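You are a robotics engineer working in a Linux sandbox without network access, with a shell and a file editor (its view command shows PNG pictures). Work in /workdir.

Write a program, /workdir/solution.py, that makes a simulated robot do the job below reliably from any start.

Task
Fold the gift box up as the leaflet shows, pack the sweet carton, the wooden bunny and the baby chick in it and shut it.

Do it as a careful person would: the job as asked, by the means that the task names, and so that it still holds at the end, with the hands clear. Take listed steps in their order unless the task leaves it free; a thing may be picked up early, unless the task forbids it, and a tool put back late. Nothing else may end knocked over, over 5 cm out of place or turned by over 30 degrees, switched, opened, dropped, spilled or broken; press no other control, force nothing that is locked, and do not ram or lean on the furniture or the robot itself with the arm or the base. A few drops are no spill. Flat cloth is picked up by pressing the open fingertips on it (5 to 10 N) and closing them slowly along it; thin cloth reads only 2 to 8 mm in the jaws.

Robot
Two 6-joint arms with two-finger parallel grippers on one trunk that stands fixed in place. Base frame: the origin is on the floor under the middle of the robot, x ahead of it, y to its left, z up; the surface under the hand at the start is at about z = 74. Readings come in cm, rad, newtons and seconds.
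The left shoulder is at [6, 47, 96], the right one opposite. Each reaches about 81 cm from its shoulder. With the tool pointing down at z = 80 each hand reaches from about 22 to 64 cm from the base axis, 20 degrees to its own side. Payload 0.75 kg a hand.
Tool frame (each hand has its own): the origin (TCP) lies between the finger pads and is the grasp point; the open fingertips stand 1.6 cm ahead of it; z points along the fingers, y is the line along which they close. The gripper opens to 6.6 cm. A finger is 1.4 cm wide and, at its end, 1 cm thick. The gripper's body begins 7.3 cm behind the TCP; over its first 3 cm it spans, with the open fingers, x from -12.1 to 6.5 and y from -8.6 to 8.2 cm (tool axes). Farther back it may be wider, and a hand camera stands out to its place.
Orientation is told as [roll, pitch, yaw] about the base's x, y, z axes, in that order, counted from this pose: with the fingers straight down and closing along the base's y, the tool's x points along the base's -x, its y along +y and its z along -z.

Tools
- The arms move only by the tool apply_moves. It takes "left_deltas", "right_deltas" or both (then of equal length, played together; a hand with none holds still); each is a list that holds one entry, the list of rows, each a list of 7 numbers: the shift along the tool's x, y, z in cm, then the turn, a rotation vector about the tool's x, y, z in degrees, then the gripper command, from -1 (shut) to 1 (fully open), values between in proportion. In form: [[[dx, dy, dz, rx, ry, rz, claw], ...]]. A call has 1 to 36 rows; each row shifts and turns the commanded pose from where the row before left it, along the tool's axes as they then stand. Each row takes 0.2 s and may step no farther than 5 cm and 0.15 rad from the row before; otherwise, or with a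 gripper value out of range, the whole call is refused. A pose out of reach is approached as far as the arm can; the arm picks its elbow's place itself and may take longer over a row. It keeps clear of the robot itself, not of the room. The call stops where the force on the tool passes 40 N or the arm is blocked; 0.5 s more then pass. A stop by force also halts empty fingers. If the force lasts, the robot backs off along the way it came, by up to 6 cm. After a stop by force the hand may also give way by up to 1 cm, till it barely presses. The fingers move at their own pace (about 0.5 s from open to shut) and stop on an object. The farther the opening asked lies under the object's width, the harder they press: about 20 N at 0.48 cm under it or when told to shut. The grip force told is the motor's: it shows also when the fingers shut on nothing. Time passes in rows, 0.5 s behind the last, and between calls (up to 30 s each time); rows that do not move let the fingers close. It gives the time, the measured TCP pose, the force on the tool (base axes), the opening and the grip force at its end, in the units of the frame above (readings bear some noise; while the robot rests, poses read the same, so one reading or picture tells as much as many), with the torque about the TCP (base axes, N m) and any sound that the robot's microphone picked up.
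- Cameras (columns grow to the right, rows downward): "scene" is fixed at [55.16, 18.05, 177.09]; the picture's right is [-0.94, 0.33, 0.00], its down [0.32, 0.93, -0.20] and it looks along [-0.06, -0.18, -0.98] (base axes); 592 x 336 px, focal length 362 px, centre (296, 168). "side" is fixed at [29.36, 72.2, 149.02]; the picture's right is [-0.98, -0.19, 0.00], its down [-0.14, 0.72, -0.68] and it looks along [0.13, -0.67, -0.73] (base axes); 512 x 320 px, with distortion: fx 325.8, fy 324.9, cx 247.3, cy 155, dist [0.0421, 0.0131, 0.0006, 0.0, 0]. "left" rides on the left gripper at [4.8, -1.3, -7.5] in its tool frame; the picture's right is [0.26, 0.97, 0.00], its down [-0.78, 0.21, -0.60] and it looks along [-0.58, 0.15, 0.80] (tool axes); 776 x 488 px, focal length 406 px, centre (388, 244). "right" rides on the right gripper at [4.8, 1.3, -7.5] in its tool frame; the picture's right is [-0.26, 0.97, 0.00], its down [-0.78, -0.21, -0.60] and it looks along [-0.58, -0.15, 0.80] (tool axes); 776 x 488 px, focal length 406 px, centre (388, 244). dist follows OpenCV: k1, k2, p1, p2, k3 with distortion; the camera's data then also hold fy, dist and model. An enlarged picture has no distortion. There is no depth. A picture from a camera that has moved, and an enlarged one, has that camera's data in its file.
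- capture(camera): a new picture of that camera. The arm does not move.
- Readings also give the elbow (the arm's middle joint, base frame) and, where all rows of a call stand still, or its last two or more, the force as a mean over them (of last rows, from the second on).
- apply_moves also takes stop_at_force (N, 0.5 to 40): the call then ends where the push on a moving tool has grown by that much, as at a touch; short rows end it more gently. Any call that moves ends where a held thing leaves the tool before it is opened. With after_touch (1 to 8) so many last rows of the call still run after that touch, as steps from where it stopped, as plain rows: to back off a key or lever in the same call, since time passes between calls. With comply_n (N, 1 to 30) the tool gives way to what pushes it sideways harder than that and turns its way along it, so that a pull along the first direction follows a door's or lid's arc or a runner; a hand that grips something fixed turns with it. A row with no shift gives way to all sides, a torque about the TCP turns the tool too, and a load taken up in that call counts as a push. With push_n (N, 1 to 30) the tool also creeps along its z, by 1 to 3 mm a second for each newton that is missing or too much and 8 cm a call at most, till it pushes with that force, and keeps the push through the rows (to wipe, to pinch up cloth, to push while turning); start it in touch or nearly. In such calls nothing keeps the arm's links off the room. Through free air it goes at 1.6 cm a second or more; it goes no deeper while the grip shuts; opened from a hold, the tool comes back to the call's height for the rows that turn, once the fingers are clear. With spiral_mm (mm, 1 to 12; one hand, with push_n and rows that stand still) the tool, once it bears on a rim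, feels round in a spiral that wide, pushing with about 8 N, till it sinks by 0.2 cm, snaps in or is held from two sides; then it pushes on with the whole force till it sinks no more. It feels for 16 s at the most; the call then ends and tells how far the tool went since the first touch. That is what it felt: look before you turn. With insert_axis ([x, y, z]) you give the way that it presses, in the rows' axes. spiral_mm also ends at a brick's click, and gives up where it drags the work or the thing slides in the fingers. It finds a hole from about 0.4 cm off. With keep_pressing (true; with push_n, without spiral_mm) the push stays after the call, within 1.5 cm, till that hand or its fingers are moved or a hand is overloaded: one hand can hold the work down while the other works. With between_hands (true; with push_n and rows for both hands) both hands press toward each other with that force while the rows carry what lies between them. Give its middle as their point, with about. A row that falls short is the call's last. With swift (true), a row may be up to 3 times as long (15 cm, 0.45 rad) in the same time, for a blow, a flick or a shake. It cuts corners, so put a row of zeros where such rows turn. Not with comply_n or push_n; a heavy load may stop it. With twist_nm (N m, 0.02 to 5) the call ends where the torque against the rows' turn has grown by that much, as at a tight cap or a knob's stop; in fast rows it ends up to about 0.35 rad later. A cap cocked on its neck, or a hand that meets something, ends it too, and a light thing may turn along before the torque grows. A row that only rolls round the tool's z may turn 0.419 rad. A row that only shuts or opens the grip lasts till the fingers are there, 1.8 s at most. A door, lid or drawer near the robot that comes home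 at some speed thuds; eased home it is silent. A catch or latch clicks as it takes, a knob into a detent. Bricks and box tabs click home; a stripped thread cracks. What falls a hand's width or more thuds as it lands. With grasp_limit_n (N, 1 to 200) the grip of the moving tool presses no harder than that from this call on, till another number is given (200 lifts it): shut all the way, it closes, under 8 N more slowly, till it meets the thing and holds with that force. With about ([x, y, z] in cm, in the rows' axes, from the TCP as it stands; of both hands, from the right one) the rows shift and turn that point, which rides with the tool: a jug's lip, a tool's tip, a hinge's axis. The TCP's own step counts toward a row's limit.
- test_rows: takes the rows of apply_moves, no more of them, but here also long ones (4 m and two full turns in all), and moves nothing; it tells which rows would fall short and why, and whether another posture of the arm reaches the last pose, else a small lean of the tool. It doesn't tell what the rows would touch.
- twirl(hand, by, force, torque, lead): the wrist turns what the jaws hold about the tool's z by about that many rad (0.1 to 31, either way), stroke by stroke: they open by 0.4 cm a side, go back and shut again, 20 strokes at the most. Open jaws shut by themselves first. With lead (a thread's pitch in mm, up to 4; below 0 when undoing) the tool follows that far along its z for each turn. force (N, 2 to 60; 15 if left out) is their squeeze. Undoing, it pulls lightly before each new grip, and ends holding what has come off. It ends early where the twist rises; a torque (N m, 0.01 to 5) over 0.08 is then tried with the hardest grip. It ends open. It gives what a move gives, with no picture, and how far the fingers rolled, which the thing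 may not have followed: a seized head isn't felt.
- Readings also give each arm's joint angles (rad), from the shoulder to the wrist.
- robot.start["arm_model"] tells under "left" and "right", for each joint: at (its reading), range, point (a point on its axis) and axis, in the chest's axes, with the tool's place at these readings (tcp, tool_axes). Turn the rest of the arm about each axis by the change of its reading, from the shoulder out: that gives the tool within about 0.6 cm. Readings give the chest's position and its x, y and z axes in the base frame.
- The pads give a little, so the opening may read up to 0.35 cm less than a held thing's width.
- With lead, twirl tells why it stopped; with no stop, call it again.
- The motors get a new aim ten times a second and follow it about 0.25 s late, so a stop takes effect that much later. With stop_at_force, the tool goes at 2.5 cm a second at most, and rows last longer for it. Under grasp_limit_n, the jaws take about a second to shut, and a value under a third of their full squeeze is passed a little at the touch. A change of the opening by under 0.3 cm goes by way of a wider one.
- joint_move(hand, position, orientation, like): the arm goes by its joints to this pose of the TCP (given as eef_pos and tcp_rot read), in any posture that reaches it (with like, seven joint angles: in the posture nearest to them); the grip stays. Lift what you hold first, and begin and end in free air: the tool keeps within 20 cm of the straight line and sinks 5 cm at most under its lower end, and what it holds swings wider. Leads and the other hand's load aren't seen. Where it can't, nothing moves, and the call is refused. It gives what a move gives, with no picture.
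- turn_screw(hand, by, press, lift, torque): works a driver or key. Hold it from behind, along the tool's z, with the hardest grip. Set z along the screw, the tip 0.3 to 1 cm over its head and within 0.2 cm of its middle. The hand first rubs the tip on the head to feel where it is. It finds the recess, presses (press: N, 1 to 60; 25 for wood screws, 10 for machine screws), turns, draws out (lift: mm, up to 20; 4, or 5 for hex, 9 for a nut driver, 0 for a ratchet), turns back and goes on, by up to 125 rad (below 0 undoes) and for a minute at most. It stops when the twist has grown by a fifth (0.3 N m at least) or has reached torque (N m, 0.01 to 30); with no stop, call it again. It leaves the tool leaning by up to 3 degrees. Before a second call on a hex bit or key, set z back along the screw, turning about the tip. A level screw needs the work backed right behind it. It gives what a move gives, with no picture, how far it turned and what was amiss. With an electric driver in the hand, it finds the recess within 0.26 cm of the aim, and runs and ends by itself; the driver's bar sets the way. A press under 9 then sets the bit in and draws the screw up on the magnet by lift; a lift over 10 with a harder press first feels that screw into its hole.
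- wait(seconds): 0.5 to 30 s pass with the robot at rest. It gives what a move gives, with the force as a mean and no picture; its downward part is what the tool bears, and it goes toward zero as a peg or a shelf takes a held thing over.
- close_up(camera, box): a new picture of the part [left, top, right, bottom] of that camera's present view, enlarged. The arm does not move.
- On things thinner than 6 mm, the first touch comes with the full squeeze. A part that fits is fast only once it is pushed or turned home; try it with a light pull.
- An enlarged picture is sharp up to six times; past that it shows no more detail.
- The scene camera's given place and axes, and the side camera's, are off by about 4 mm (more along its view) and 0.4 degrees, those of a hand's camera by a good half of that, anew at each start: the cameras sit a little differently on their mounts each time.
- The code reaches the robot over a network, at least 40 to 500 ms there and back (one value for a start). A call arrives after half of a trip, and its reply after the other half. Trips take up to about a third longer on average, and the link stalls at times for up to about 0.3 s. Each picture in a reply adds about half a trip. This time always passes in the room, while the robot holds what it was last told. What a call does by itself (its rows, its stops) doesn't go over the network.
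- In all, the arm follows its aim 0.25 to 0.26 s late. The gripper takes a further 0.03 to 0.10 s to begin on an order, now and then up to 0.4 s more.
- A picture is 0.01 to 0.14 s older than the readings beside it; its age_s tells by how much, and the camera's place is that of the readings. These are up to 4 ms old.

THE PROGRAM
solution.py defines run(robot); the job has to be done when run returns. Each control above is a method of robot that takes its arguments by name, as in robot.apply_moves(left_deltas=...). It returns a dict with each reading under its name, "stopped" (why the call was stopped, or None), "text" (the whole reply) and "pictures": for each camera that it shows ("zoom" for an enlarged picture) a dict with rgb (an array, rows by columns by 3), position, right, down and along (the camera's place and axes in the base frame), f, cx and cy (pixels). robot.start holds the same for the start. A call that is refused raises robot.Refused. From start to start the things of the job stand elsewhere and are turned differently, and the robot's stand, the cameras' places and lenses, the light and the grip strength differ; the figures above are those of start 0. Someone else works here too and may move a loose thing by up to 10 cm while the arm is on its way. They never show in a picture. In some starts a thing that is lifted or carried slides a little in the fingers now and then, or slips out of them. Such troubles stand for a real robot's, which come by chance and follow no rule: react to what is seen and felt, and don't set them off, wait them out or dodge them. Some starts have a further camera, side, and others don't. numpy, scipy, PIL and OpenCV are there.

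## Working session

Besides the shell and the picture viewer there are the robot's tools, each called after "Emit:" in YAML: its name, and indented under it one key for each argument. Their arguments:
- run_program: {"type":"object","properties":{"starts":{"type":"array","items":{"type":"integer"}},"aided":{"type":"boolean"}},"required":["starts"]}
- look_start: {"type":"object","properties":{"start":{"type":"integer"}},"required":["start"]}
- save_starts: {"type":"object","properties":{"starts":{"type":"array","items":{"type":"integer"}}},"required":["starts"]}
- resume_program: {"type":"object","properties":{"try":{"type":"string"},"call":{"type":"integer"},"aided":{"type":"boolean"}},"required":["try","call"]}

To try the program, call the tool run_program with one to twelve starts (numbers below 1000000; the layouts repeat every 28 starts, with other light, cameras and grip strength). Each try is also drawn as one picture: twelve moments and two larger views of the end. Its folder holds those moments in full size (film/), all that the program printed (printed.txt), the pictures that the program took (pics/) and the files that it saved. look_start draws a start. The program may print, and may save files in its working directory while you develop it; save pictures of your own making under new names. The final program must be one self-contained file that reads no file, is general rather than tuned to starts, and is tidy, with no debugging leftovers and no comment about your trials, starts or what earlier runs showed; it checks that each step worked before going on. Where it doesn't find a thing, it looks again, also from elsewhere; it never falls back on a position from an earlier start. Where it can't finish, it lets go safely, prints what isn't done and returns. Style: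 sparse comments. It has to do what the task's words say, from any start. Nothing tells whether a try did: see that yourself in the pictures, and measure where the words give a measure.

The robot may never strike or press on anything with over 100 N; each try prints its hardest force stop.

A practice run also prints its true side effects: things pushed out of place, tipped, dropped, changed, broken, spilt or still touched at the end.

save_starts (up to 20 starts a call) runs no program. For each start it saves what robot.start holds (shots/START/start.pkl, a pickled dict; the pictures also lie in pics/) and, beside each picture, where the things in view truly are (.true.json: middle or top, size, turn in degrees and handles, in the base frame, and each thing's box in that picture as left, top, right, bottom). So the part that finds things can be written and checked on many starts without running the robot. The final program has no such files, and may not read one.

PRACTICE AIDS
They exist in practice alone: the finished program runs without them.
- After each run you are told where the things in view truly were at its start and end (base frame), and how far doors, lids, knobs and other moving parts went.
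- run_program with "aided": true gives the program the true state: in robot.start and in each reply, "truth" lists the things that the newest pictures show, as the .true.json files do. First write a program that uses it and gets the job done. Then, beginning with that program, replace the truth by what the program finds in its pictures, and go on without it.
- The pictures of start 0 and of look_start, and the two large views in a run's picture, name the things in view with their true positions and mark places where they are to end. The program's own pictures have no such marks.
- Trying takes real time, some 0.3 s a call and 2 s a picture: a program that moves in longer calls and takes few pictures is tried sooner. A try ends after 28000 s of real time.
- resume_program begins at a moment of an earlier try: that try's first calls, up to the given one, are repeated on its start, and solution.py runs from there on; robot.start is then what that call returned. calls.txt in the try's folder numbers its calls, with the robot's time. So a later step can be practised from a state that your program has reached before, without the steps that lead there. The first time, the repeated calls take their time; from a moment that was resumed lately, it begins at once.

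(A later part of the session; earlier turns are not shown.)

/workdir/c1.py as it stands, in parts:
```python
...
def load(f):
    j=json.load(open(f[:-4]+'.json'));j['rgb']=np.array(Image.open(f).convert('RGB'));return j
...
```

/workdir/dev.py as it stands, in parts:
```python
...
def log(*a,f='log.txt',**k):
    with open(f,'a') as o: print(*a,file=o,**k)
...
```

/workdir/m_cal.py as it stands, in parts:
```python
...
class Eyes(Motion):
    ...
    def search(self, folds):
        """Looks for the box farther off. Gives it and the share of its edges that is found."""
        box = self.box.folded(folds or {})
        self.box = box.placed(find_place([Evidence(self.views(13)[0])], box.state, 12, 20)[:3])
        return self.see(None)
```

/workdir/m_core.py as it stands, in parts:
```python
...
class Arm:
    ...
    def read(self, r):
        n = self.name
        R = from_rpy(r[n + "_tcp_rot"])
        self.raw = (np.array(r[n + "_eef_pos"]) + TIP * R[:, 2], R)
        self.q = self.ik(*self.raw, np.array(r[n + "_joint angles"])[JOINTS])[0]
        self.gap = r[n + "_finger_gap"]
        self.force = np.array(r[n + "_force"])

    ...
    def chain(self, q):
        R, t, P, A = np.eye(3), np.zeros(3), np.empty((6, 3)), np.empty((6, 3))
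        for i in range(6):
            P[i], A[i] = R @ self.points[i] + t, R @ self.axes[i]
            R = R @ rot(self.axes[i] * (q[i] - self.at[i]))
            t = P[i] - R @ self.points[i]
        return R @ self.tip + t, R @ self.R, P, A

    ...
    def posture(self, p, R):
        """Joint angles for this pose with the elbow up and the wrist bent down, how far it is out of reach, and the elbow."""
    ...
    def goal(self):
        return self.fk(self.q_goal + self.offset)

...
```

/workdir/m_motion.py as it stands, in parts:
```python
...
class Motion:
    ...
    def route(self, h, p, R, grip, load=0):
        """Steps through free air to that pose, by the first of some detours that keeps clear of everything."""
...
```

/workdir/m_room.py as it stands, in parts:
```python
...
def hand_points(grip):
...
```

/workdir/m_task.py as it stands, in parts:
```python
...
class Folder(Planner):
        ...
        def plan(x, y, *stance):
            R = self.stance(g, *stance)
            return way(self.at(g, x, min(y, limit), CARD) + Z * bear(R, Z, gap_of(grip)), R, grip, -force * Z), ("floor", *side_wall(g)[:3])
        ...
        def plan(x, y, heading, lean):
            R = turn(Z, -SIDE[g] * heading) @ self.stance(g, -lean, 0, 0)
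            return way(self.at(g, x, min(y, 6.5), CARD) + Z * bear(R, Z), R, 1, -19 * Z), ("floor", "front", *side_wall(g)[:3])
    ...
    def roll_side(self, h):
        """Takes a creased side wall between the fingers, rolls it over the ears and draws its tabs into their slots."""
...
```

```bash
cd /workdir && grep -n "GIFTS" -A6 m_vision.py | head -60; grep -n "def inside" -A8 m_cal.py; grep -n "def note" -A14 m_cal.py; grep -n "def find_gifts" -A32 m_cal.py; grep -n "def aim" -A22 m_cal.py; for s in 2037 2039; do grep -n "roll the left" runs/081_start$s/log.txt | cut -c1-330; done; grep -A1 "roll the left" runs/081_start*/verbose.txt | grep chose | cut -c1-110
```

```text
207:GIFTS = {
208-    "carton": [prism(mirrored([(3, 2), (-3, 2)]), 2.2)],
209-    "bunny": [prism(disc(-0.4, 1.7), 1.8), prism(disc(2.1, 1.15), 1.8), prism(mirrored([(2.6, 0.9), (4.3, 1.0), (4.8, 0.55)]), 1.8)],
210-    "chick": [ball(0, 1.3, 1.7, 1.3), ball(0.65, 2.45, 1.05, 1.05)],
211-}
212-
213-
--
217:        self.parts = [part @ turn(Z, heading).T + foot for part in GIFTS[name]]
218:        self.width = 2 * float(GIFTS[name][0][:, 1].max())
219-
220-    def cloud(self):
221-        points = np.concatenate([np.r_[part[::3], (part[::3] + part.mean(0)) / 2] if len(part) > 12 else np.linspace(part, np.roll(part, 2, 0), 4).reshape(-1, 3)
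222-                                 for part in self.parts])
223-        return np.c_[points, np.zeros(len(points))].astype(np.float32)
224-
--
243:    best, half = (0.62, None), np.concatenate(GIFTS[name]).mean(0)[2]
244-    for outline in blobs(cv2.morphologyEx(colour.astype(np.uint8), cv2.MORPH_OPEN, np.ones((2, 2), np.uint8)), 3)[:40]:
245-        u, v, w, h = cv2.boundingRect(outline)
246-        spot = view.on_level([u + w / 2, v + h / 2], TABLE + half)
247-        z, scale = level(spot), view.f / np.linalg.norm(spot - view.p)
248-        if z is None or not (2.5 < max(w, h) / scale < 12 and cv2.contourArea(outline) > 5 * scale ** 2):
249-            continue
145:    def inside(self, gift):
146-        x, y, _ = self.box.local(gift.foot)
147-        return abs(x) < WIDE and abs(y) < LONG
148-
149-    def level(self, p):
150-        """The height of what a thing at p stands on, or None off the table."""
151-        i, j = np.round((p[:2] - [TABLE_X[0, 0], TABLE_Y[0, 0]]) / CELL).astype(int)
152-        if (np.abs(self.box.local(p)[:2]) < [WIDE, LONG]).all():
153-            return TABLE + CARD
161:    def note(self, gifts, but=None):
162-        self.gifts.update(gifts)
163-        self.things = np.concatenate([self.room] + [gift.cloud() for name, gift in self.gifts.items() if name != but and not self.inside(gift)])
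164-
165-    def gift_views(self, wanted):
166-        """Pictures of where the wanted gifts were, of the tray and the box, from a hand too, and then of the whole table."""
167-        tray = self.room[self.room[:, 3] > 0, :3]
168-        places = [tray.mean(0)] * bool(len(tray)) + [self.box.point([0, 0, 0])]
169-        for name in GIFTS:
170-            if name in wanted and name in self.gifts:
171-                yield self.around(self.gifts[name].foot, 7)
172-        for p in places:
173-            yield self.around(p, 12)
174-        for p in places[::-1]:
175-            with suppress(Failed):
187:    def find_gifts(self):
188-        wanted = set(GIFTS)
189-        self.note({name: Gift(name, self.box.point([0, 0, CARD / 2]), 0) for name in self.stowed})
190-        for view in self.gift_views(wanted):
191-            found = {name: gift for name in wanted if (gift := find_gift(view, name, self.level)) and self.credible(gift)}
192-            self.note(found)
193-            wanted -= set(found)
194-            if not wanted:
195-                break
196-
197-    def aim(self, h, gift):
198-        """How far beside its reckoned place the hand's camera sees a gift that it is about to grip."""
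199-        seen = find_gift(self.picture(h), gift.name, self.level)
200-        turned = seen and gift.name != "chick" and abs((seen.heading - gift.heading + 90) % 180 - 90) > 12
201-        if not seen or turned or np.linalg.norm(seen.foot - gift.foot) > 1.8:
202-            self.mirages += [gift.foot] * (not seen)
203-            self.note({gift.name: seen or gift})
204-            raise Failed(f"the {gift.name} has moved")
205-        return seen.foot - gift.foot
206-
207-    def views(self, margin=3):
208-        corners = self.box.edges(np.arange(len(EDGE_AT)), np.zeros(len(EDGE_AT)))
209-        around = np.concatenate([corners + [x, y, 0] for x, y in grid((-margin, margin), (-margin, margin))] + [corners + 3 * Z])
210-        return [self.zoom(around)] + [self.picture(h) for h in HANDS if self.parked.get(h) == "watch"]
211-
212-    def see(self, folds):
213-        return track([Evidence(view) for view in self.views()], self.box, folds, self.locked)
214-
215-    def confirm(self):
216-        """Makes sure that the box has stayed in its place while a hand was on its way."""
217-        box, share = self.see({})
218-        if share < 0.45 or (np.abs(box.state - self.box.state)[:3] > [0.7, 0.7, 4]).any():
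219-            raise Failed("the box has moved")
197:    def aim(self, h, gift):
198-        """How far beside its reckoned place the hand's camera sees a gift that it is about to grip."""
199-        seen = find_gift(self.picture(h), gift.name, self.level)
200-        turned = seen and gift.name != "chick" and abs((seen.heading - gift.heading + 90) % 180 - 90) > 12
201-        if not seen or turned or np.linalg.norm(seen.foot - gift.foot) > 1.8:
202-            self.mirages += [gift.foot] * (not seen)
203-            self.note({gift.name: seen or gift})
204-            raise Failed(f"the {gift.name} has moved")
205-        return seen.foot - gift.foot
206-
207-    def views(self, margin=3):
208-        corners = self.box.edges(np.arange(len(EDGE_AT)), np.zeros(len(EDGE_AT)))
209-        around = np.concatenate([corners + [x, y, 0] for x, y in grid((-margin, margin), (-margin, margin))] + [corners + 3 * Z])
210-        return [self.zoom(around)] + [self.picture(h) for h in HANDS if self.parked.get(h) == "watch"]
211-
212-    def see(self, folds):
213-        return track([Evidence(view) for view in self.views()], self.box, folds, self.locked)
214-
215-    def confirm(self):
216-        """Makes sure that the box has stayed in its place while a hand was on its way."""
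217-        box, share = self.see({})
218-        if share < 0.45 or (np.abs(box.state - self.box.state)[:3] > [0.7, 0.7, 4]).any():
219-            raise Failed("the box has moved")
28:539 1327s cpu111 45m roll the left side in: l0.3 [SHORT 541 ["left hand out of reach, approached as far as the arm can: row 12 (row 12: the arm would meet the robot's body; short by 1.8 cm and 0.122 rad)"] ] FAILED the left hand fell short [SHORT 542 ["left hand out of reach, approached as far as the arm can: row 18 (row 18: 
29:553 1362s cpu117 47m roll the left side in: l+0.5 ->  l0.6 -> LT55 LI53
30:581 1425s cpu125 49m roll the left side in: l0.6 [SHORT 593 ["left hand out of reach, approached as far as the arm can: row 5 (row 5: the arm would meet the robot's body; short by 0.3 cm and 0.0 rad)"] ] FAILED the left hand fell short -> Ba86 LBE91 LO88 LT92 LI90 box(32.7 8.7 5)
25:432 929s cpu62 32m roll the left side in: l0.3 [STOP 439 stopped in row 3 (left hand): the held thing left the tool; the comman] -> Ba85 Li-2 LO59
26:449 970s cpu67 34m roll the left side in: l0.3 -> LO57 LT12 LI89
27:468 1012s cpu72 35m roll the left side in: l0.3 [SHORT 470 ["left hand out of reach, approached as far as the arm can: row 19 (row 19: the arm would meet the robot's body; short by 1.1 cm and 0.122 rad)"] ] FAILED the left hand fell short [SHORT 471 ["left hand out of reach, approached as far as the arm can: row 1 (row 1: the
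28:482 1034s cpu78 36m roll the left side in: l+-0.1 -> box(35.7 4.0 8) l-0.1 -> LO53 LT48 LI57
29:511 1090s cpu87 38m roll the left side in: l0.5 [SHORT 513 ["left hand out of reach, approached as far as the arm can: row 19 (row 19: the arm would meet the robot's body; short by 0.8 cm and 0.122 rad)"] ] FAILED the left hand fell short -> LFE90 LT45 LI63
30:523 1117s cpu92 39m roll the left side in: l+-0.0 -> box(36.1 4.2 8) l0.1 -> Li-1 LW63 LO61 LT9 LI94
31:551 1171s cpu99 41m roll the left side in: l0.5 [SHORT 562 ["left hand out of reach, approached as far as the arm can: row 4 (row 4: the arm would meet the robot's body; short by 0.5 cm and 0.0 rad)"] ] FAILED the left hand fell short -> LBE84 LO56 LI101
32:573 1224s cpu105 42m roll the left side in: l+0.2 -> LT6 box(36.3 4.6 9) l0.3 [SHORT 594 ["left hand out of reach, approached as far as the arm can: row 5 (row 5: the arm would meet the robot's body; short by 0.3 cm and 0.0 rad)"] ] FAILED the left hand fell short -> Ba87 LT8 box(36.0 4.9 9)
33:605 1291s cpu114 45m roll the left side in: l+-0.2 -> box(36.3 5.0 9) l-0.0 -> LW70 LO61 LI95
34:633 1345s cpu122 47m roll the left side in: l0.3 [SHORT 645 ["left hand out of reach, approached as far as the arm can: row 3 (row 3: the arm would meet the robot's body; short by 0.3 cm and 0.0 rad)"] ] FAILED the left hand fell short [SHORT 646 ["left hand out of reach, approached as far as the arm can: row 1 (row 1: the ar
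35:656 1399s cpu128 48m roll the left side in: l+-0.4 -> Ba89 LT13 box(36.5 5.3 10) l-0.2 -> LW71 LO62 LT15 LI91
36:684 1454s cpu137 50m roll the left side in: l0.2 [SHORT 695 ["left hand out of reach, approached as far as the arm can: row 3 (row 3: the arm would meet the robot's body; short by 0.3 cm and 0.0 rad)"] ] FAILED the left hand fell short [SHORT 696 ["left hand out of reach, approached as far as the arm can: row 1 (row 1: the ar
37:706 1507s cpu143 51m roll the left side in:
38:END could not roll the left side in
runs/081_start2016/verbose.txt-   chose left 0.4 [-1.  22.7  7.1 14.4] []
runs/081_start2018/verbose.txt-   chose left 0.4 [-0.9 22.4  8.1 14.8] []
runs/081_start2019/verbose.txt-   chose left 0.5 [ 0.8 26.3 31.9 26. ] []
runs/081_start2020/verbose.txt-   chose left 0.6 [-1.  21.9  8.  18. ] []
runs/081_start2021/verbose.txt-   chose left 0.5 [-1.  22.2  8.2 13.8] []
runs/081_start2028/verbose.txt-   chose left 0.4 [ 1.5 28.9 31.5 25. ] []
runs/081_start2031/verbose.txt-   chose left 0.5 [-1.4 22.1  3.6 16.7] []
runs/081_start2032/verbose.txt-   chose left 0.4 [ 1.2 30.4 35.9 28.2] []
runs/081_start2037/verbose.txt-   chose left 0.3 [ 3.1 26.5 29.8 28.4] []
runs/081_start2037/verbose.txt-   chose left 0.5 [-0.7 21.5  7.5  9.7] [  5.1  24.5 -90. ]
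runs/081_start2037/verbose.txt-   chose left 0.6 [-1.  21.3  6.  16.6] []
runs/081_start2039/verbose.txt-   chose left 0.3 [ 1.1 24.1 30.  30.7] []
runs/081_start2039/verbose.txt-   chose left 0.3 [ 1.  21.6 28.4 30.6] []
runs/081_start2039/verbose.txt-   chose left 0.3 [ 1.1 26.7 29.7 30.7] []
runs/081_start2039/verbose.txt-   chose left -0.1 [-0.8 21.7 15.5 17.3] [  2.   38.3 -90. ]
runs/081_start2039/verbose.txt-   chose left 0.5 [ 0.6 27.1 29.  30.1] []
runs/081_start2039/verbose.txt-   chose left -0.0 [-0.8 22.2 10.3 23. ] [  2.3  35.8 -90. ]
runs/081_start2039/verbose.txt-   chose left 0.5 [-0.9 21.6 26.2 25. ] []
runs/081_start2039/verbose.txt-   chose left 0.2 [-1.1 21.2 11.7 23. ] [  1.7  37.5 -90. ]
runs/081_start2039/verbose.txt-   chose left -0.2 [-1.1 21.4 11.8 21.1] [  2.3  36.7 -90. ]
runs/081_start2039/verbose.txt-   chose left 0.3 [-0.6 18.9 25.4 28.3] []
runs/081_start2039/verbose.txt-   chose left -0.4 [-1.4 21.7 12.  20.8] [  2.6  34.2 -90. ]
runs/081_start2039/verbose.txt-   chose left 0.2 [-0.8 21.9 25.6 28.5] []
runs/081_start2040/verbose.txt-   chose left 0.3 [-1.3 22.   5.4 12.2] []
```

```bash
cd /workdir && cat fake.py ed.py; sed -n 295,345p m_task.py
```

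```text
"""offline dry run: ideal robot and ideal folding. fake.py START..."""
import sys,os;sys.path.insert(0,'/workdir')
from dev import *
import dev,off
from lib0 import truth
dev.vlog=lambda *a,**k:None
class Fake(Job):
    T=0
    def call(s,name,**a):
        for k,v in a.items():
            if k.endswith('_deltas'):
                r=np.array(v[0]);assert len(r)<37 and np.linalg.norm(r[:,:3],axis=1).max()<5 and np.radians(np.linalg.norm(r[:,3:6],axis=1).max())<.15,r
        s.T+=a.get('seconds',.7)+.2*max([len(v[0]) for k,v in a.items() if k.endswith('_deltas')]+[0])
        return {'stopped':None,'text':''}
    def play(s,plans,**a):
        super().play(plans,**a)
        for h in plans: s.arms[h].q=s.arms[h].q_goal.copy();s.arms[h].gap=3.3 if s.gift else .5
    gift=False
    def confirm(s): pass
    def aim(s,h,g): return np.zeros(3)
    def look(s,folds): s.box=s.box.folded(folds or {})
    def find_gifts(s): s.note({})
    def take_stock(s): pass
    def shift_tray(s,h,place):
        st=super().shift_tray(h,place);act=st.act
        def a(*o): r=act(*o);print('tray',s.tray,place-s.tray[0],o);s.tray=(place,s.tray[1]);return r
        st.act=a;return st
    def choose(s,work,hold=None,**k):
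        r=super().choose(work,hold,**k);s.o+=' %s%.1f'%(work.h[0],r[0]);s.low=max(r[0],s.low)
        if r[0]<0 and r[0]>-2 and WHY: s.o+='['+off.explain(s,work.h,work.plan(*r[1]),hold and hold.plan(*r[2]))+']'
        return r
    def next_step(s):
        if s.o and (s.low<LOW or 'FAIL' in s.o or 'move' in s.o and 0): print('  ',s.o,s.box.state[:3] if 'move' in s.o else '',flush=True)
        t=super().next_step();s.o=t and t[0];s.low=-99;s.gift=t and 'pack' in t[0];return t
    def perform(s,*a):
        try: return super().perform(*a)
        except Failed as e: s.o+=' FAIL '+str(e);raise
WHY=True;LOW=0
for n in map(int,sys.argv[1:]):
    M=off.setup(n,True,Fake);M.room=M.things;M.o='';T=truth(n);t0=time.process_time()
    for name,(k,d) in {'carton':('sweet carton',0),'bunny':('wooden bunny',90),'chick':('baby chick',90)}.items():
        g=find_gift(M.lens,name,M.level)
        if g is None and k in T: g=Gift(name,[*T[k]['centre'][:2],74.4],T[k]['yaw']+d)
        if g: M.gifts[name]=g
    for a in M.arms.values(): a.sent=a.fk(a.q)
    print(n,M.box.state[:3]);M.note({})
    try: M.work();print('   done',end='')
    except Stuck as e: print('   END',e,end='')
    print(' sim %d cpu %d'%(M.T,time.process_time()-t0),flush=True)
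def sub(f,a,b,n=1):
    s=open('/workdir/'+f).read();assert s.count(a)>=1,(f,a);assert n==0 or s.count(a)==n,(f,a,s.count(a));open('/workdir/'+f,'w').write(s.replace(a,b))
            return box.point([8.4, SIDE[h] * (EAR_AT + 3.6), 0], name) - back * R[:, 2], R

        def plan(*option):
            return [(way(*pose(box, *option), grip_of(2)), box, (name, f"{h} front ear")) for box in boxes]

        def act(*option):
            self.travel(h, *pose(boxes[0], *option, 5), grip_of(3))
            self.move(h, way(*pose(boxes[0], *option), speed=6), *[way(grip=-1)] * 4)
            self.move(h, way(*pose(boxes[1], *option), push=-4 * Z, speed=2), *[way(push=-4 * Z)] * 15)
            self.move(h, way(), *[way(grip=grip_of(3))] * 3, way(*pose(boxes[1], *option, 5), speed=8))
            return {"back": 85, name: 90}
        return Step(h, plan, [(45, 0), (38, 180)], (6, 0), act, self.on_front(OTHER[h]))

    def rolled(self, h, outer, over):
        top = min(0.7 * over, 90)
        return self.box.folded({f"{h} outer": outer, f"{h} top": top, f"{h} inner": over - top})

    def lift_side(self, h):
        """Bends a side flap's free end up by its edge."""
        inward, edge = self.along(h, 0, -1, 0), -self.box.vector(X)

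        def pose(a, x, tilt):
            c, s = polar(a)
            return rim_stance(self.at(h, x, 15.4 + 5.98 * c, 5.98 * s), inward, edge, np.interp(a, (2, 20), (7, tilt)), np.interp(a, (0, 9, 33), (-4, 10, 25)), -1)

        def plan(*option):
            return [(way(*pose(a, *option), -1), self.rolled(h, 0, a), (f"{h} inner",)) for a in (0, 20, 33, 62)]

        def act(*option):
            error, preload = self.catch_edge(h, *pose(0, *option), inward)
            lead = (0, 0.25, 0.1, 0.4)[(self.attempt - 1) % 4]
            self.move(h, *[way(pose(a, *option)[0] + error + np.interp(a, (0, 14), (lead, 0.4)) * inward, pose(a, *option)[1], push=-preload * self.along(h, 0, *polar(a)), speed=8)
                           for a in (2, 5, 9, 19, 33, 48, 62)])
            self.wait(4)
            self.move(h, way(*pose(45, *option), speed=8), way(pose(30, *option)[0] - 3 * inward))
            return {f"{h} top": 5, f"{h} inner": 23}
        return Step(h, plan, [(0, 0)], (0.4, 5), act, self.on_front(OTHER[h]))

    def leaning(self, h, lean, tilt, camera):
        """Tool axes that close across a side wall, and the way out of the box along their closing line."""
        inward = self.along(h, 0, -1, 0)
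        R = turn(cross(inward, Z), lean) @ self.stance(h, -tilt, 0, camera)
        return R, -R[:, 1] * np.sign(R[:, 1] @ inward)

    def on_side(self, h, box, lean, reach, x, tilt, camera=0):
        """The pose with the shut fingers on the back of a side's inner wall, that far from its crease."""
        R, out = self.leaning(h, lean, tilt, camera)
        n = -box.vector(Z, f"{h} inner")
        under = (5.8 - reach) * np.tan(np.radians(np.clip(90 - lean - box[f"{h} outer"] - box.over(h), 0, 35)))
        return box.point([x, SIDE[h] * (INNER_AT + reach), 0], f"{h} inner") + n * (0.1 + under + bear(R, n, -1)) + 0.5 * out, R, -1
```

```bash
cd /workdir && cat > q1.py <<'E'
from dev import *
import glob
for s in (2016,2018,2019,2020,2021,2028,2031,2032,2037,2039,2040):
    L=open(f'runs/081_start{s}/verbose.txt').read().split('\n')
    G=[l for l in open(f'runs/081_start{s}/log.txt') if 'roll the left' in l]
    k=0
    for i,l in enumerate(L):
        if 'roll the left' in l and 'chose' in L[i+1]:
            n=int(l.split()[0]);opt=np.array(re.search(r'\[(.*?)\]',L[i+1])[1].split(),float)
            M,_,T=pickle.load(open(f'runs/081_start{s}/ck_{n}.pkl','rb'))
            st=M.roll_side('left');arm=M.arms['left'];out=[]
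            for w,b,_ in st.plan(*opt):
                q=arm.posture(*w[:2])[0]-arm.offset;p,R=arm.fk(q)
                P=hand_points(w[2])@R.T+p;o=np.maximum(P[:,0]-17,P[:,2]-83);j=o.argmin()
                out.append((o[j],P[j],hand_points(w[2])[j]))
            b=min(out,key=lambda o:o[0])
            print(s,n,'SHORT' if 'SHORT' in G[k] else 'ok   ',opt,np.array([o[0] for o in out]),b[1],b[2]);k+=1
E
python3 q1.py
```

```text
2016 493 ok    [-1.  22.7  7.1 14.4] [5.7 3.2 4.  4.1 3.3 2.4 2.2 2.2] [19.2 12.6 85. ] [-12.3  -2.8 -10.5]
2018 416 ok    [-0.9 22.4  8.1 14.8] [5.3 4.4 4.6 4.7 4.3 3.7 3.7 3.7] [20.7 10.9 86.3] [-12.3  -2.8 -12.3]
2019 402 ok    [ 0.8 26.3 31.9 26. ] [2.  0.9 1.9 2.5 3.  3.2 3.2 3.2] [17.7 15.5 83.9] [-12.3  -2.8 -16. ]
2020 382 ok    [-1.  21.9  8.  18. ] [4.8 2.3 3.  2.9 1.9 1.2 1.2 1.2] [18.2 14.9 83.5] [-12.3  -2.8 -10.5]
2021 417 ok    [-1.  22.2  8.2 13.8] [4.7 2.4 3.  3.  2.8 2.8 2.8 2.7] [19.4 15.8 85.2] [-12.3  -2.8 -10.5]
2028 405 ok    [ 1.5 28.9 31.5 25. ] [2.2 1.2 1.7 2.  2.7 2.6 2.5 2.4] [17.3 16.3 84.2] [-12.3  -2.8 -16. ]
2031 428 SHORT [-1.4 22.1  3.6 16.7] [6.4 3.9 4.5 4.3 2.7 1.5 1.  1. ] [14.9 13.5 84. ] [-12.3  -2.8 -10.5]
2032 427 ok    [ 1.2 30.4 35.9 28.2] [1.7 1.3 1.7 2.2 3.  3.1 3.  2.9] [18.3 16.3 82.2] [-12.3  -2.8 -16. ]
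2037 539 SHORT [ 3.1 26.5 29.8 28.4] [1.7 0.7 0.9 1.3 1.6 1.4 0.9 0.9] [17.7 22.  82.9] [-12.3  -2.8 -14.2]
2037 553 ok    [-0.7 21.5  7.5  9.7] [6.2 3.7 4.4 4.4 4.1 3.3 2.7 2.7] [17.7 13.2 85.7] [-12.3   2.8 -10.5]
2037 581 SHORT [-1.  21.3  6.  16.6] [6.5 4.  4.5 4.2 2.7 1.4 0.8 0.8] [16.9 13.  83.8] [-12.3   2.8 -10.5]
2039 432 ok    [ 1.1 24.1 30.  30.7] [1.5 0.8 1.  1.1 1.2 0.9 0.4 0.4] [17.2 12.1 83.4] [-12.3  -2.8 -14.2]
2039 449 ok    [ 1.  21.6 28.4 30.6] [1.4 0.7 0.9 1.  1.  0.9 0.4 0.4] [17.1 12.1 83.4] [-12.3  -2.8 -14.2]
2039 468 SHORT [ 1.1 26.7 29.7 30.7] [1.2 0.5 0.7 0.9 1.  0.9 0.4 0.4] [17.1 12.1 83.4] [-12.3  -2.8 -14.2]
2039 482 ok    [-0.8 21.7 15.5 17.3] [4.  1.5 2.1 2.2 1.9 1.3 1.3 1.2] [18.2 12.6 83.9] [-12.3  -2.8 -10.5]
2039 511 SHORT [ 0.6 27.1 29.  30.1] [1.2 0.5 0.7 1.  1.  1.  0.6 0.6] [17.5 16.1 82.2] [-12.3  -2.8 -12.3]
2039 523 ok    [-0.8 22.2 10.3 23. ] [5.  2.5 3.  2.7 1.3 1.1 1.1 1. ] [18.  12.6 82.4] [-12.3  -2.8 -10.5]
2039 551 SHORT [-0.9 21.6 26.2 25. ] [1.7 0.6 0.8 1.  1.1 0.9 0.5 0.5] [17.4 12.4 83.5] [-12.3  -2.8 -12.3]
2039 573 SHORT [-1.1 21.2 11.7 23. ] [4.9 2.4 2.7 2.5 1.1 1.  1.  0.9] [17.9 12.8 82.4] [-12.3  -2.8 -10.5]
2039 605 ok    [-1.1 21.4 11.8 21.1] [4.9 2.4 2.8 2.6 1.4 1.1 1.1 1.1] [18.1 13.2 82.9] [-12.3  -2.8 -10.5]
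2039 633 SHORT [-0.6 18.9 25.4 28.3] [1.9 0.9 1.2 1.2 0.7 0.5 0.4 0.4] [17.4 13.2 82.5] [-12.3  -2.8 -12.3]
2039 656 ok    [-1.4 21.7 12.  20.8] [4.9 2.4 2.8 2.6 1.4 1.1 1.1 1. ] [18.  13.3 83. ] [-12.3  -2.8 -10.5]
2039 684 SHORT [-0.8 21.9 25.6 28.5] [1.9 0.9 1.2 1.1 0.7 0.5 0.4 0.4] [17.4 13.4 82.5] [-12.3  -2.8 -12.3]
2040 423 ok    [-1.3 22.   5.4 12.2] [5.5 3.  3.8 3.8 3.2 2.4 1.9 1.9] [18.5  7.7 84.9] [-12.3   2.8 -10.5]
```

```bash
cd /workdir && cat > q2.py <<'E'
from dev import *
class Stop(Exception): pass
for s,n,row,opt in ((2037,539,12,[3.1,26.5,29.8,28.4]),(2039,468,19,[1.1,26.7,29.7,30.7]),(2039,511,19,[.6,27.1,29,30.1])):
    M,_,T=pickle.load(open(f'runs/081_start{s}/ck_{n}.pkl','rb'))
    st=M.roll_side('left');arm=M.arms['left'];w=st.plan(*opt)[0][0]
    o=M.arms['right'];print(s,n,M.parked,o.goal[0])
    steps=M.route('left',w[0],w[1],arm.grip)
    for i,(q,g,_) in enumerate(steps):
        if abs(i+1-row)<4 or i==len(steps)-1:
            p,R,Pj,_=arm.chain(q-arm.offset);P=hand_points(g)@R.T+p;o=np.maximum(P[:,0]-17,P[:,2]-83);j=o.argmin()
            print(i+1,np.round(q,2)*10,p,'%.1f'%o[j],P[j],hand_points(g)[j],'minx',P[P[:,0].argmin()],'wrist',Pj[4])
E
python3 q2.py; grep -n "^54[0-3] " runs/081_start2037/calls.txt | cut -c1-200
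```

```text
2037 539 {'left': 'watch'} [27.   6.3 77.7]
9 [-6.6 -3.6 24.8  7.3 17.6  6.3] [ 20.5  41.  100.1] 11.3 [19.5 56.4 94.3] [-12.3   2.8 -10.5] minx [ 12.5  48.3 106.8] wrist [ 22.3  59.9 110.5]
10 [-6.2 -3.6 24.9  6.4 17.1  6.2] [19.5 41.7 98.2] 10.9 [24.8 56.6 93.9] [-12.3  -2.8 -10.5] minx [ 12.   48.8 105.8] wrist [ 22.6  59.3 110.3]
11 [-5.9 -3.6 24.9  5.4 16.6  6.1] [18.4 42.6 96.5] 10.5 [24.7 57.5 93.5] [-12.3  -2.8 -10.5] minx [ 11.6  49.3 104.9] wrist [ 23.   58.7 110.1]
12 [-5.6 -3.5 25.   4.5 16.1  6. ] [17.5 43.7 94.9] 10.2 [24.7 58.3 93.2] [-12.3  -2.8 -10.5] minx [ 11.3  50.1 104.1] wrist [ 23.3  58.1 109.9]
13 [-5.3 -3.5 25.1  3.6 15.6  5.9] [16.6 45.  93.6] 9.6 [20.8 44.  92.6] [-0.7 -4.3  0. ] minx [ 11.   51.  103.3] wrist [ 23.6  57.5 109.7]
14 [-4.9 -3.5 25.1  2.6 15.2  5.9] [15.9 46.5 92.4] 8.3 [20.  45.3 91.3] [-0.7 -4.3  0. ] minx [ 10.7  52.  102.7] wrist [ 23.8  56.9 109.6]
15 [-4.6 -3.5 25.2  1.7 14.7  5.8] [15.4 48.1 91.4] 7.2 [19.4 46.7 90.2] [-0.7 -4.3  0. ] minx [ 10.7  53.  102.1] wrist [ 24.1  56.3 109.4]
57 [  8.4   1.7  24.7 -23.5   2.4   2.2] [36.1 21.2 82.3] 1.7 [18.7 23.5 84. ] [-12.3  -2.8 -12.3] minx [16.5 24.7 86.7] wrist [23.3 28.3 98.1]
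2039 468 {'left': 'watch'} [30.   1.9 77.7]
16 [ 2.5 -2.8 25.   6.8 11.2 -0.4] [22.3 30.4 90.6] 5.4 [22.4 34.1 88.3] [-0.7  4.3  0. ] minx [17.4 37.3 97.9] wrist [ 27.   41.6 108.5]
17 [ 2.8 -2.8 24.9  6.2 11.  -0.9] [22.3 30.8 90.1] 5.2 [21.5 34.6 88.2] [0.7 4.3 0. ] minx [17.6 37.8 97.3] wrist [ 26.9  40.8 108.6]
18 [ 3.1 -2.8 24.9  5.7 10.8 -1.4] [22.3 31.1 89.6] 5.0 [22.  35.1 87.8] [0.7 4.3 0. ] minx [17.5 33.  99.4] wrist [ 26.7  40.1 108.7]
19 [ 3.5 -2.7 24.8  5.1 10.5 -1.8] [22.5 31.5 89.1] 5.4 [22.4 34.6 87.9] [0.7 3.3 0. ] minx [17.2 33.5 98.7] wrist [ 26.6  39.5 108.7]
20 [ 3.8 -2.7 24.8  4.6 10.3 -2.3] [22.7 31.8 88.8] 6.0 [23.  34.9 87.6] [0.7 3.3 0. ] minx [17.1 34.1 98.1] wrist [ 26.4  38.8 108.8]
21 [ 4.1 -2.7 24.8  4.  10.1 -2.8] [23.  32.  88.5] 6.5 [22.3 28.9 89.5] [-0.7 -3.3  0. ] minx [17.1 34.6 97.6] wrist [ 26.2  38.1 108.9]
22 [ 4.4 -2.7 24.7  3.5  9.8 -3.2] [23.3 32.2 88.2] 6.1 [21.  29.9 89.1] [ 0.7 -3.3  0. ] minx [17.3 35.2 97.1] wrist [ 26.   37.4 109. ]
51 [  9.7   2.4  23.2 -17.5   2.8  -2.3] [34.5 15.4 82. ] 1.2 [18.2 16.9 83.4] [-12.3  -2.8 -10.5] minx [15.2 18.7 87.6] wrist [22.7 22.4 98.6]
2039 511 {'left': 'watch'} [30.4  1.1 77.7]
16 [-2.1 -4.  25.7  4.7 15.1  1.3] [16.8 39.7 92.3] 7.7 [15.  43.3 90.7] [-0.7  4.3  0. ] minx [12.9 50.  98.6] wrist [ 24.4  50.9 109.2]
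17 [-1.6 -4.  25.7  4.1 14.7  0.9] [16.6 40.3 91.4] 7.0 [15.2 44.1 90. ] [-0.7  4.3  0. ] minx [ 13.1  44.8 100.9] wrist [ 24.5  49.9 109.1]
18 [-1.1 -4.  25.8  3.6 14.3  0.5] [16.5 40.9 90.6] 6.3 [15.6 44.9 89.3] [-0.7  4.3  0. ] minx [ 13.   45.3 100.2] wrist [ 24.5  48.9 109. ]
19 [-0.6 -4.  25.8  3.1 13.9  0.1] [16.5 41.5 89.9] 5.7 [16.1 45.6 88.7] [-0.7  4.3  0. ] minx [13.1 46.  99.5] wrist [ 24.5  47.9 108.9]
20 [-0.1 -4.  25.9  2.5 13.5 -0.3] [16.7 42.  89.3] 5.2 [16.7 46.2 88.2] [-0.7  4.3  0. ] minx [13.3 46.6 98.9] wrist [ 24.5  47.  108.8]
21 [ 0.4 -4.  25.9  2.  13.1 -0.7] [16.9 42.6 88.7] 4.8 [17.5 46.8 87.8] [-0.7  4.3  0. ] minx [13.7 47.1 98.3] wrist [ 24.4  46.1 108.7]
22 [ 0.9 -4.  26.   1.5 12.8 -1.1] [17.3 43.1 88.2] 4.5 [18.4 47.2 87.5] [-0.7  4.3  0. ] minx [13.6 41.8 98.7] wrist [ 24.2  45.2 108.6]
53 [  9.5   2.4  23.4 -18.4   2.6  -1.6] [34.5 15.9 81.7] 1.2 [18.2 17.5 83.3] [-12.3  -2.8 -10.5] minx [15.3 19.3 87.6] wrist [22.9 23.1 98.4]
540:540 1334.7 s apply_moves
541:541 1338.4 s apply_moves
542:542 1342.8 s apply_moves
543:543 1346.7 s apply_moves
```

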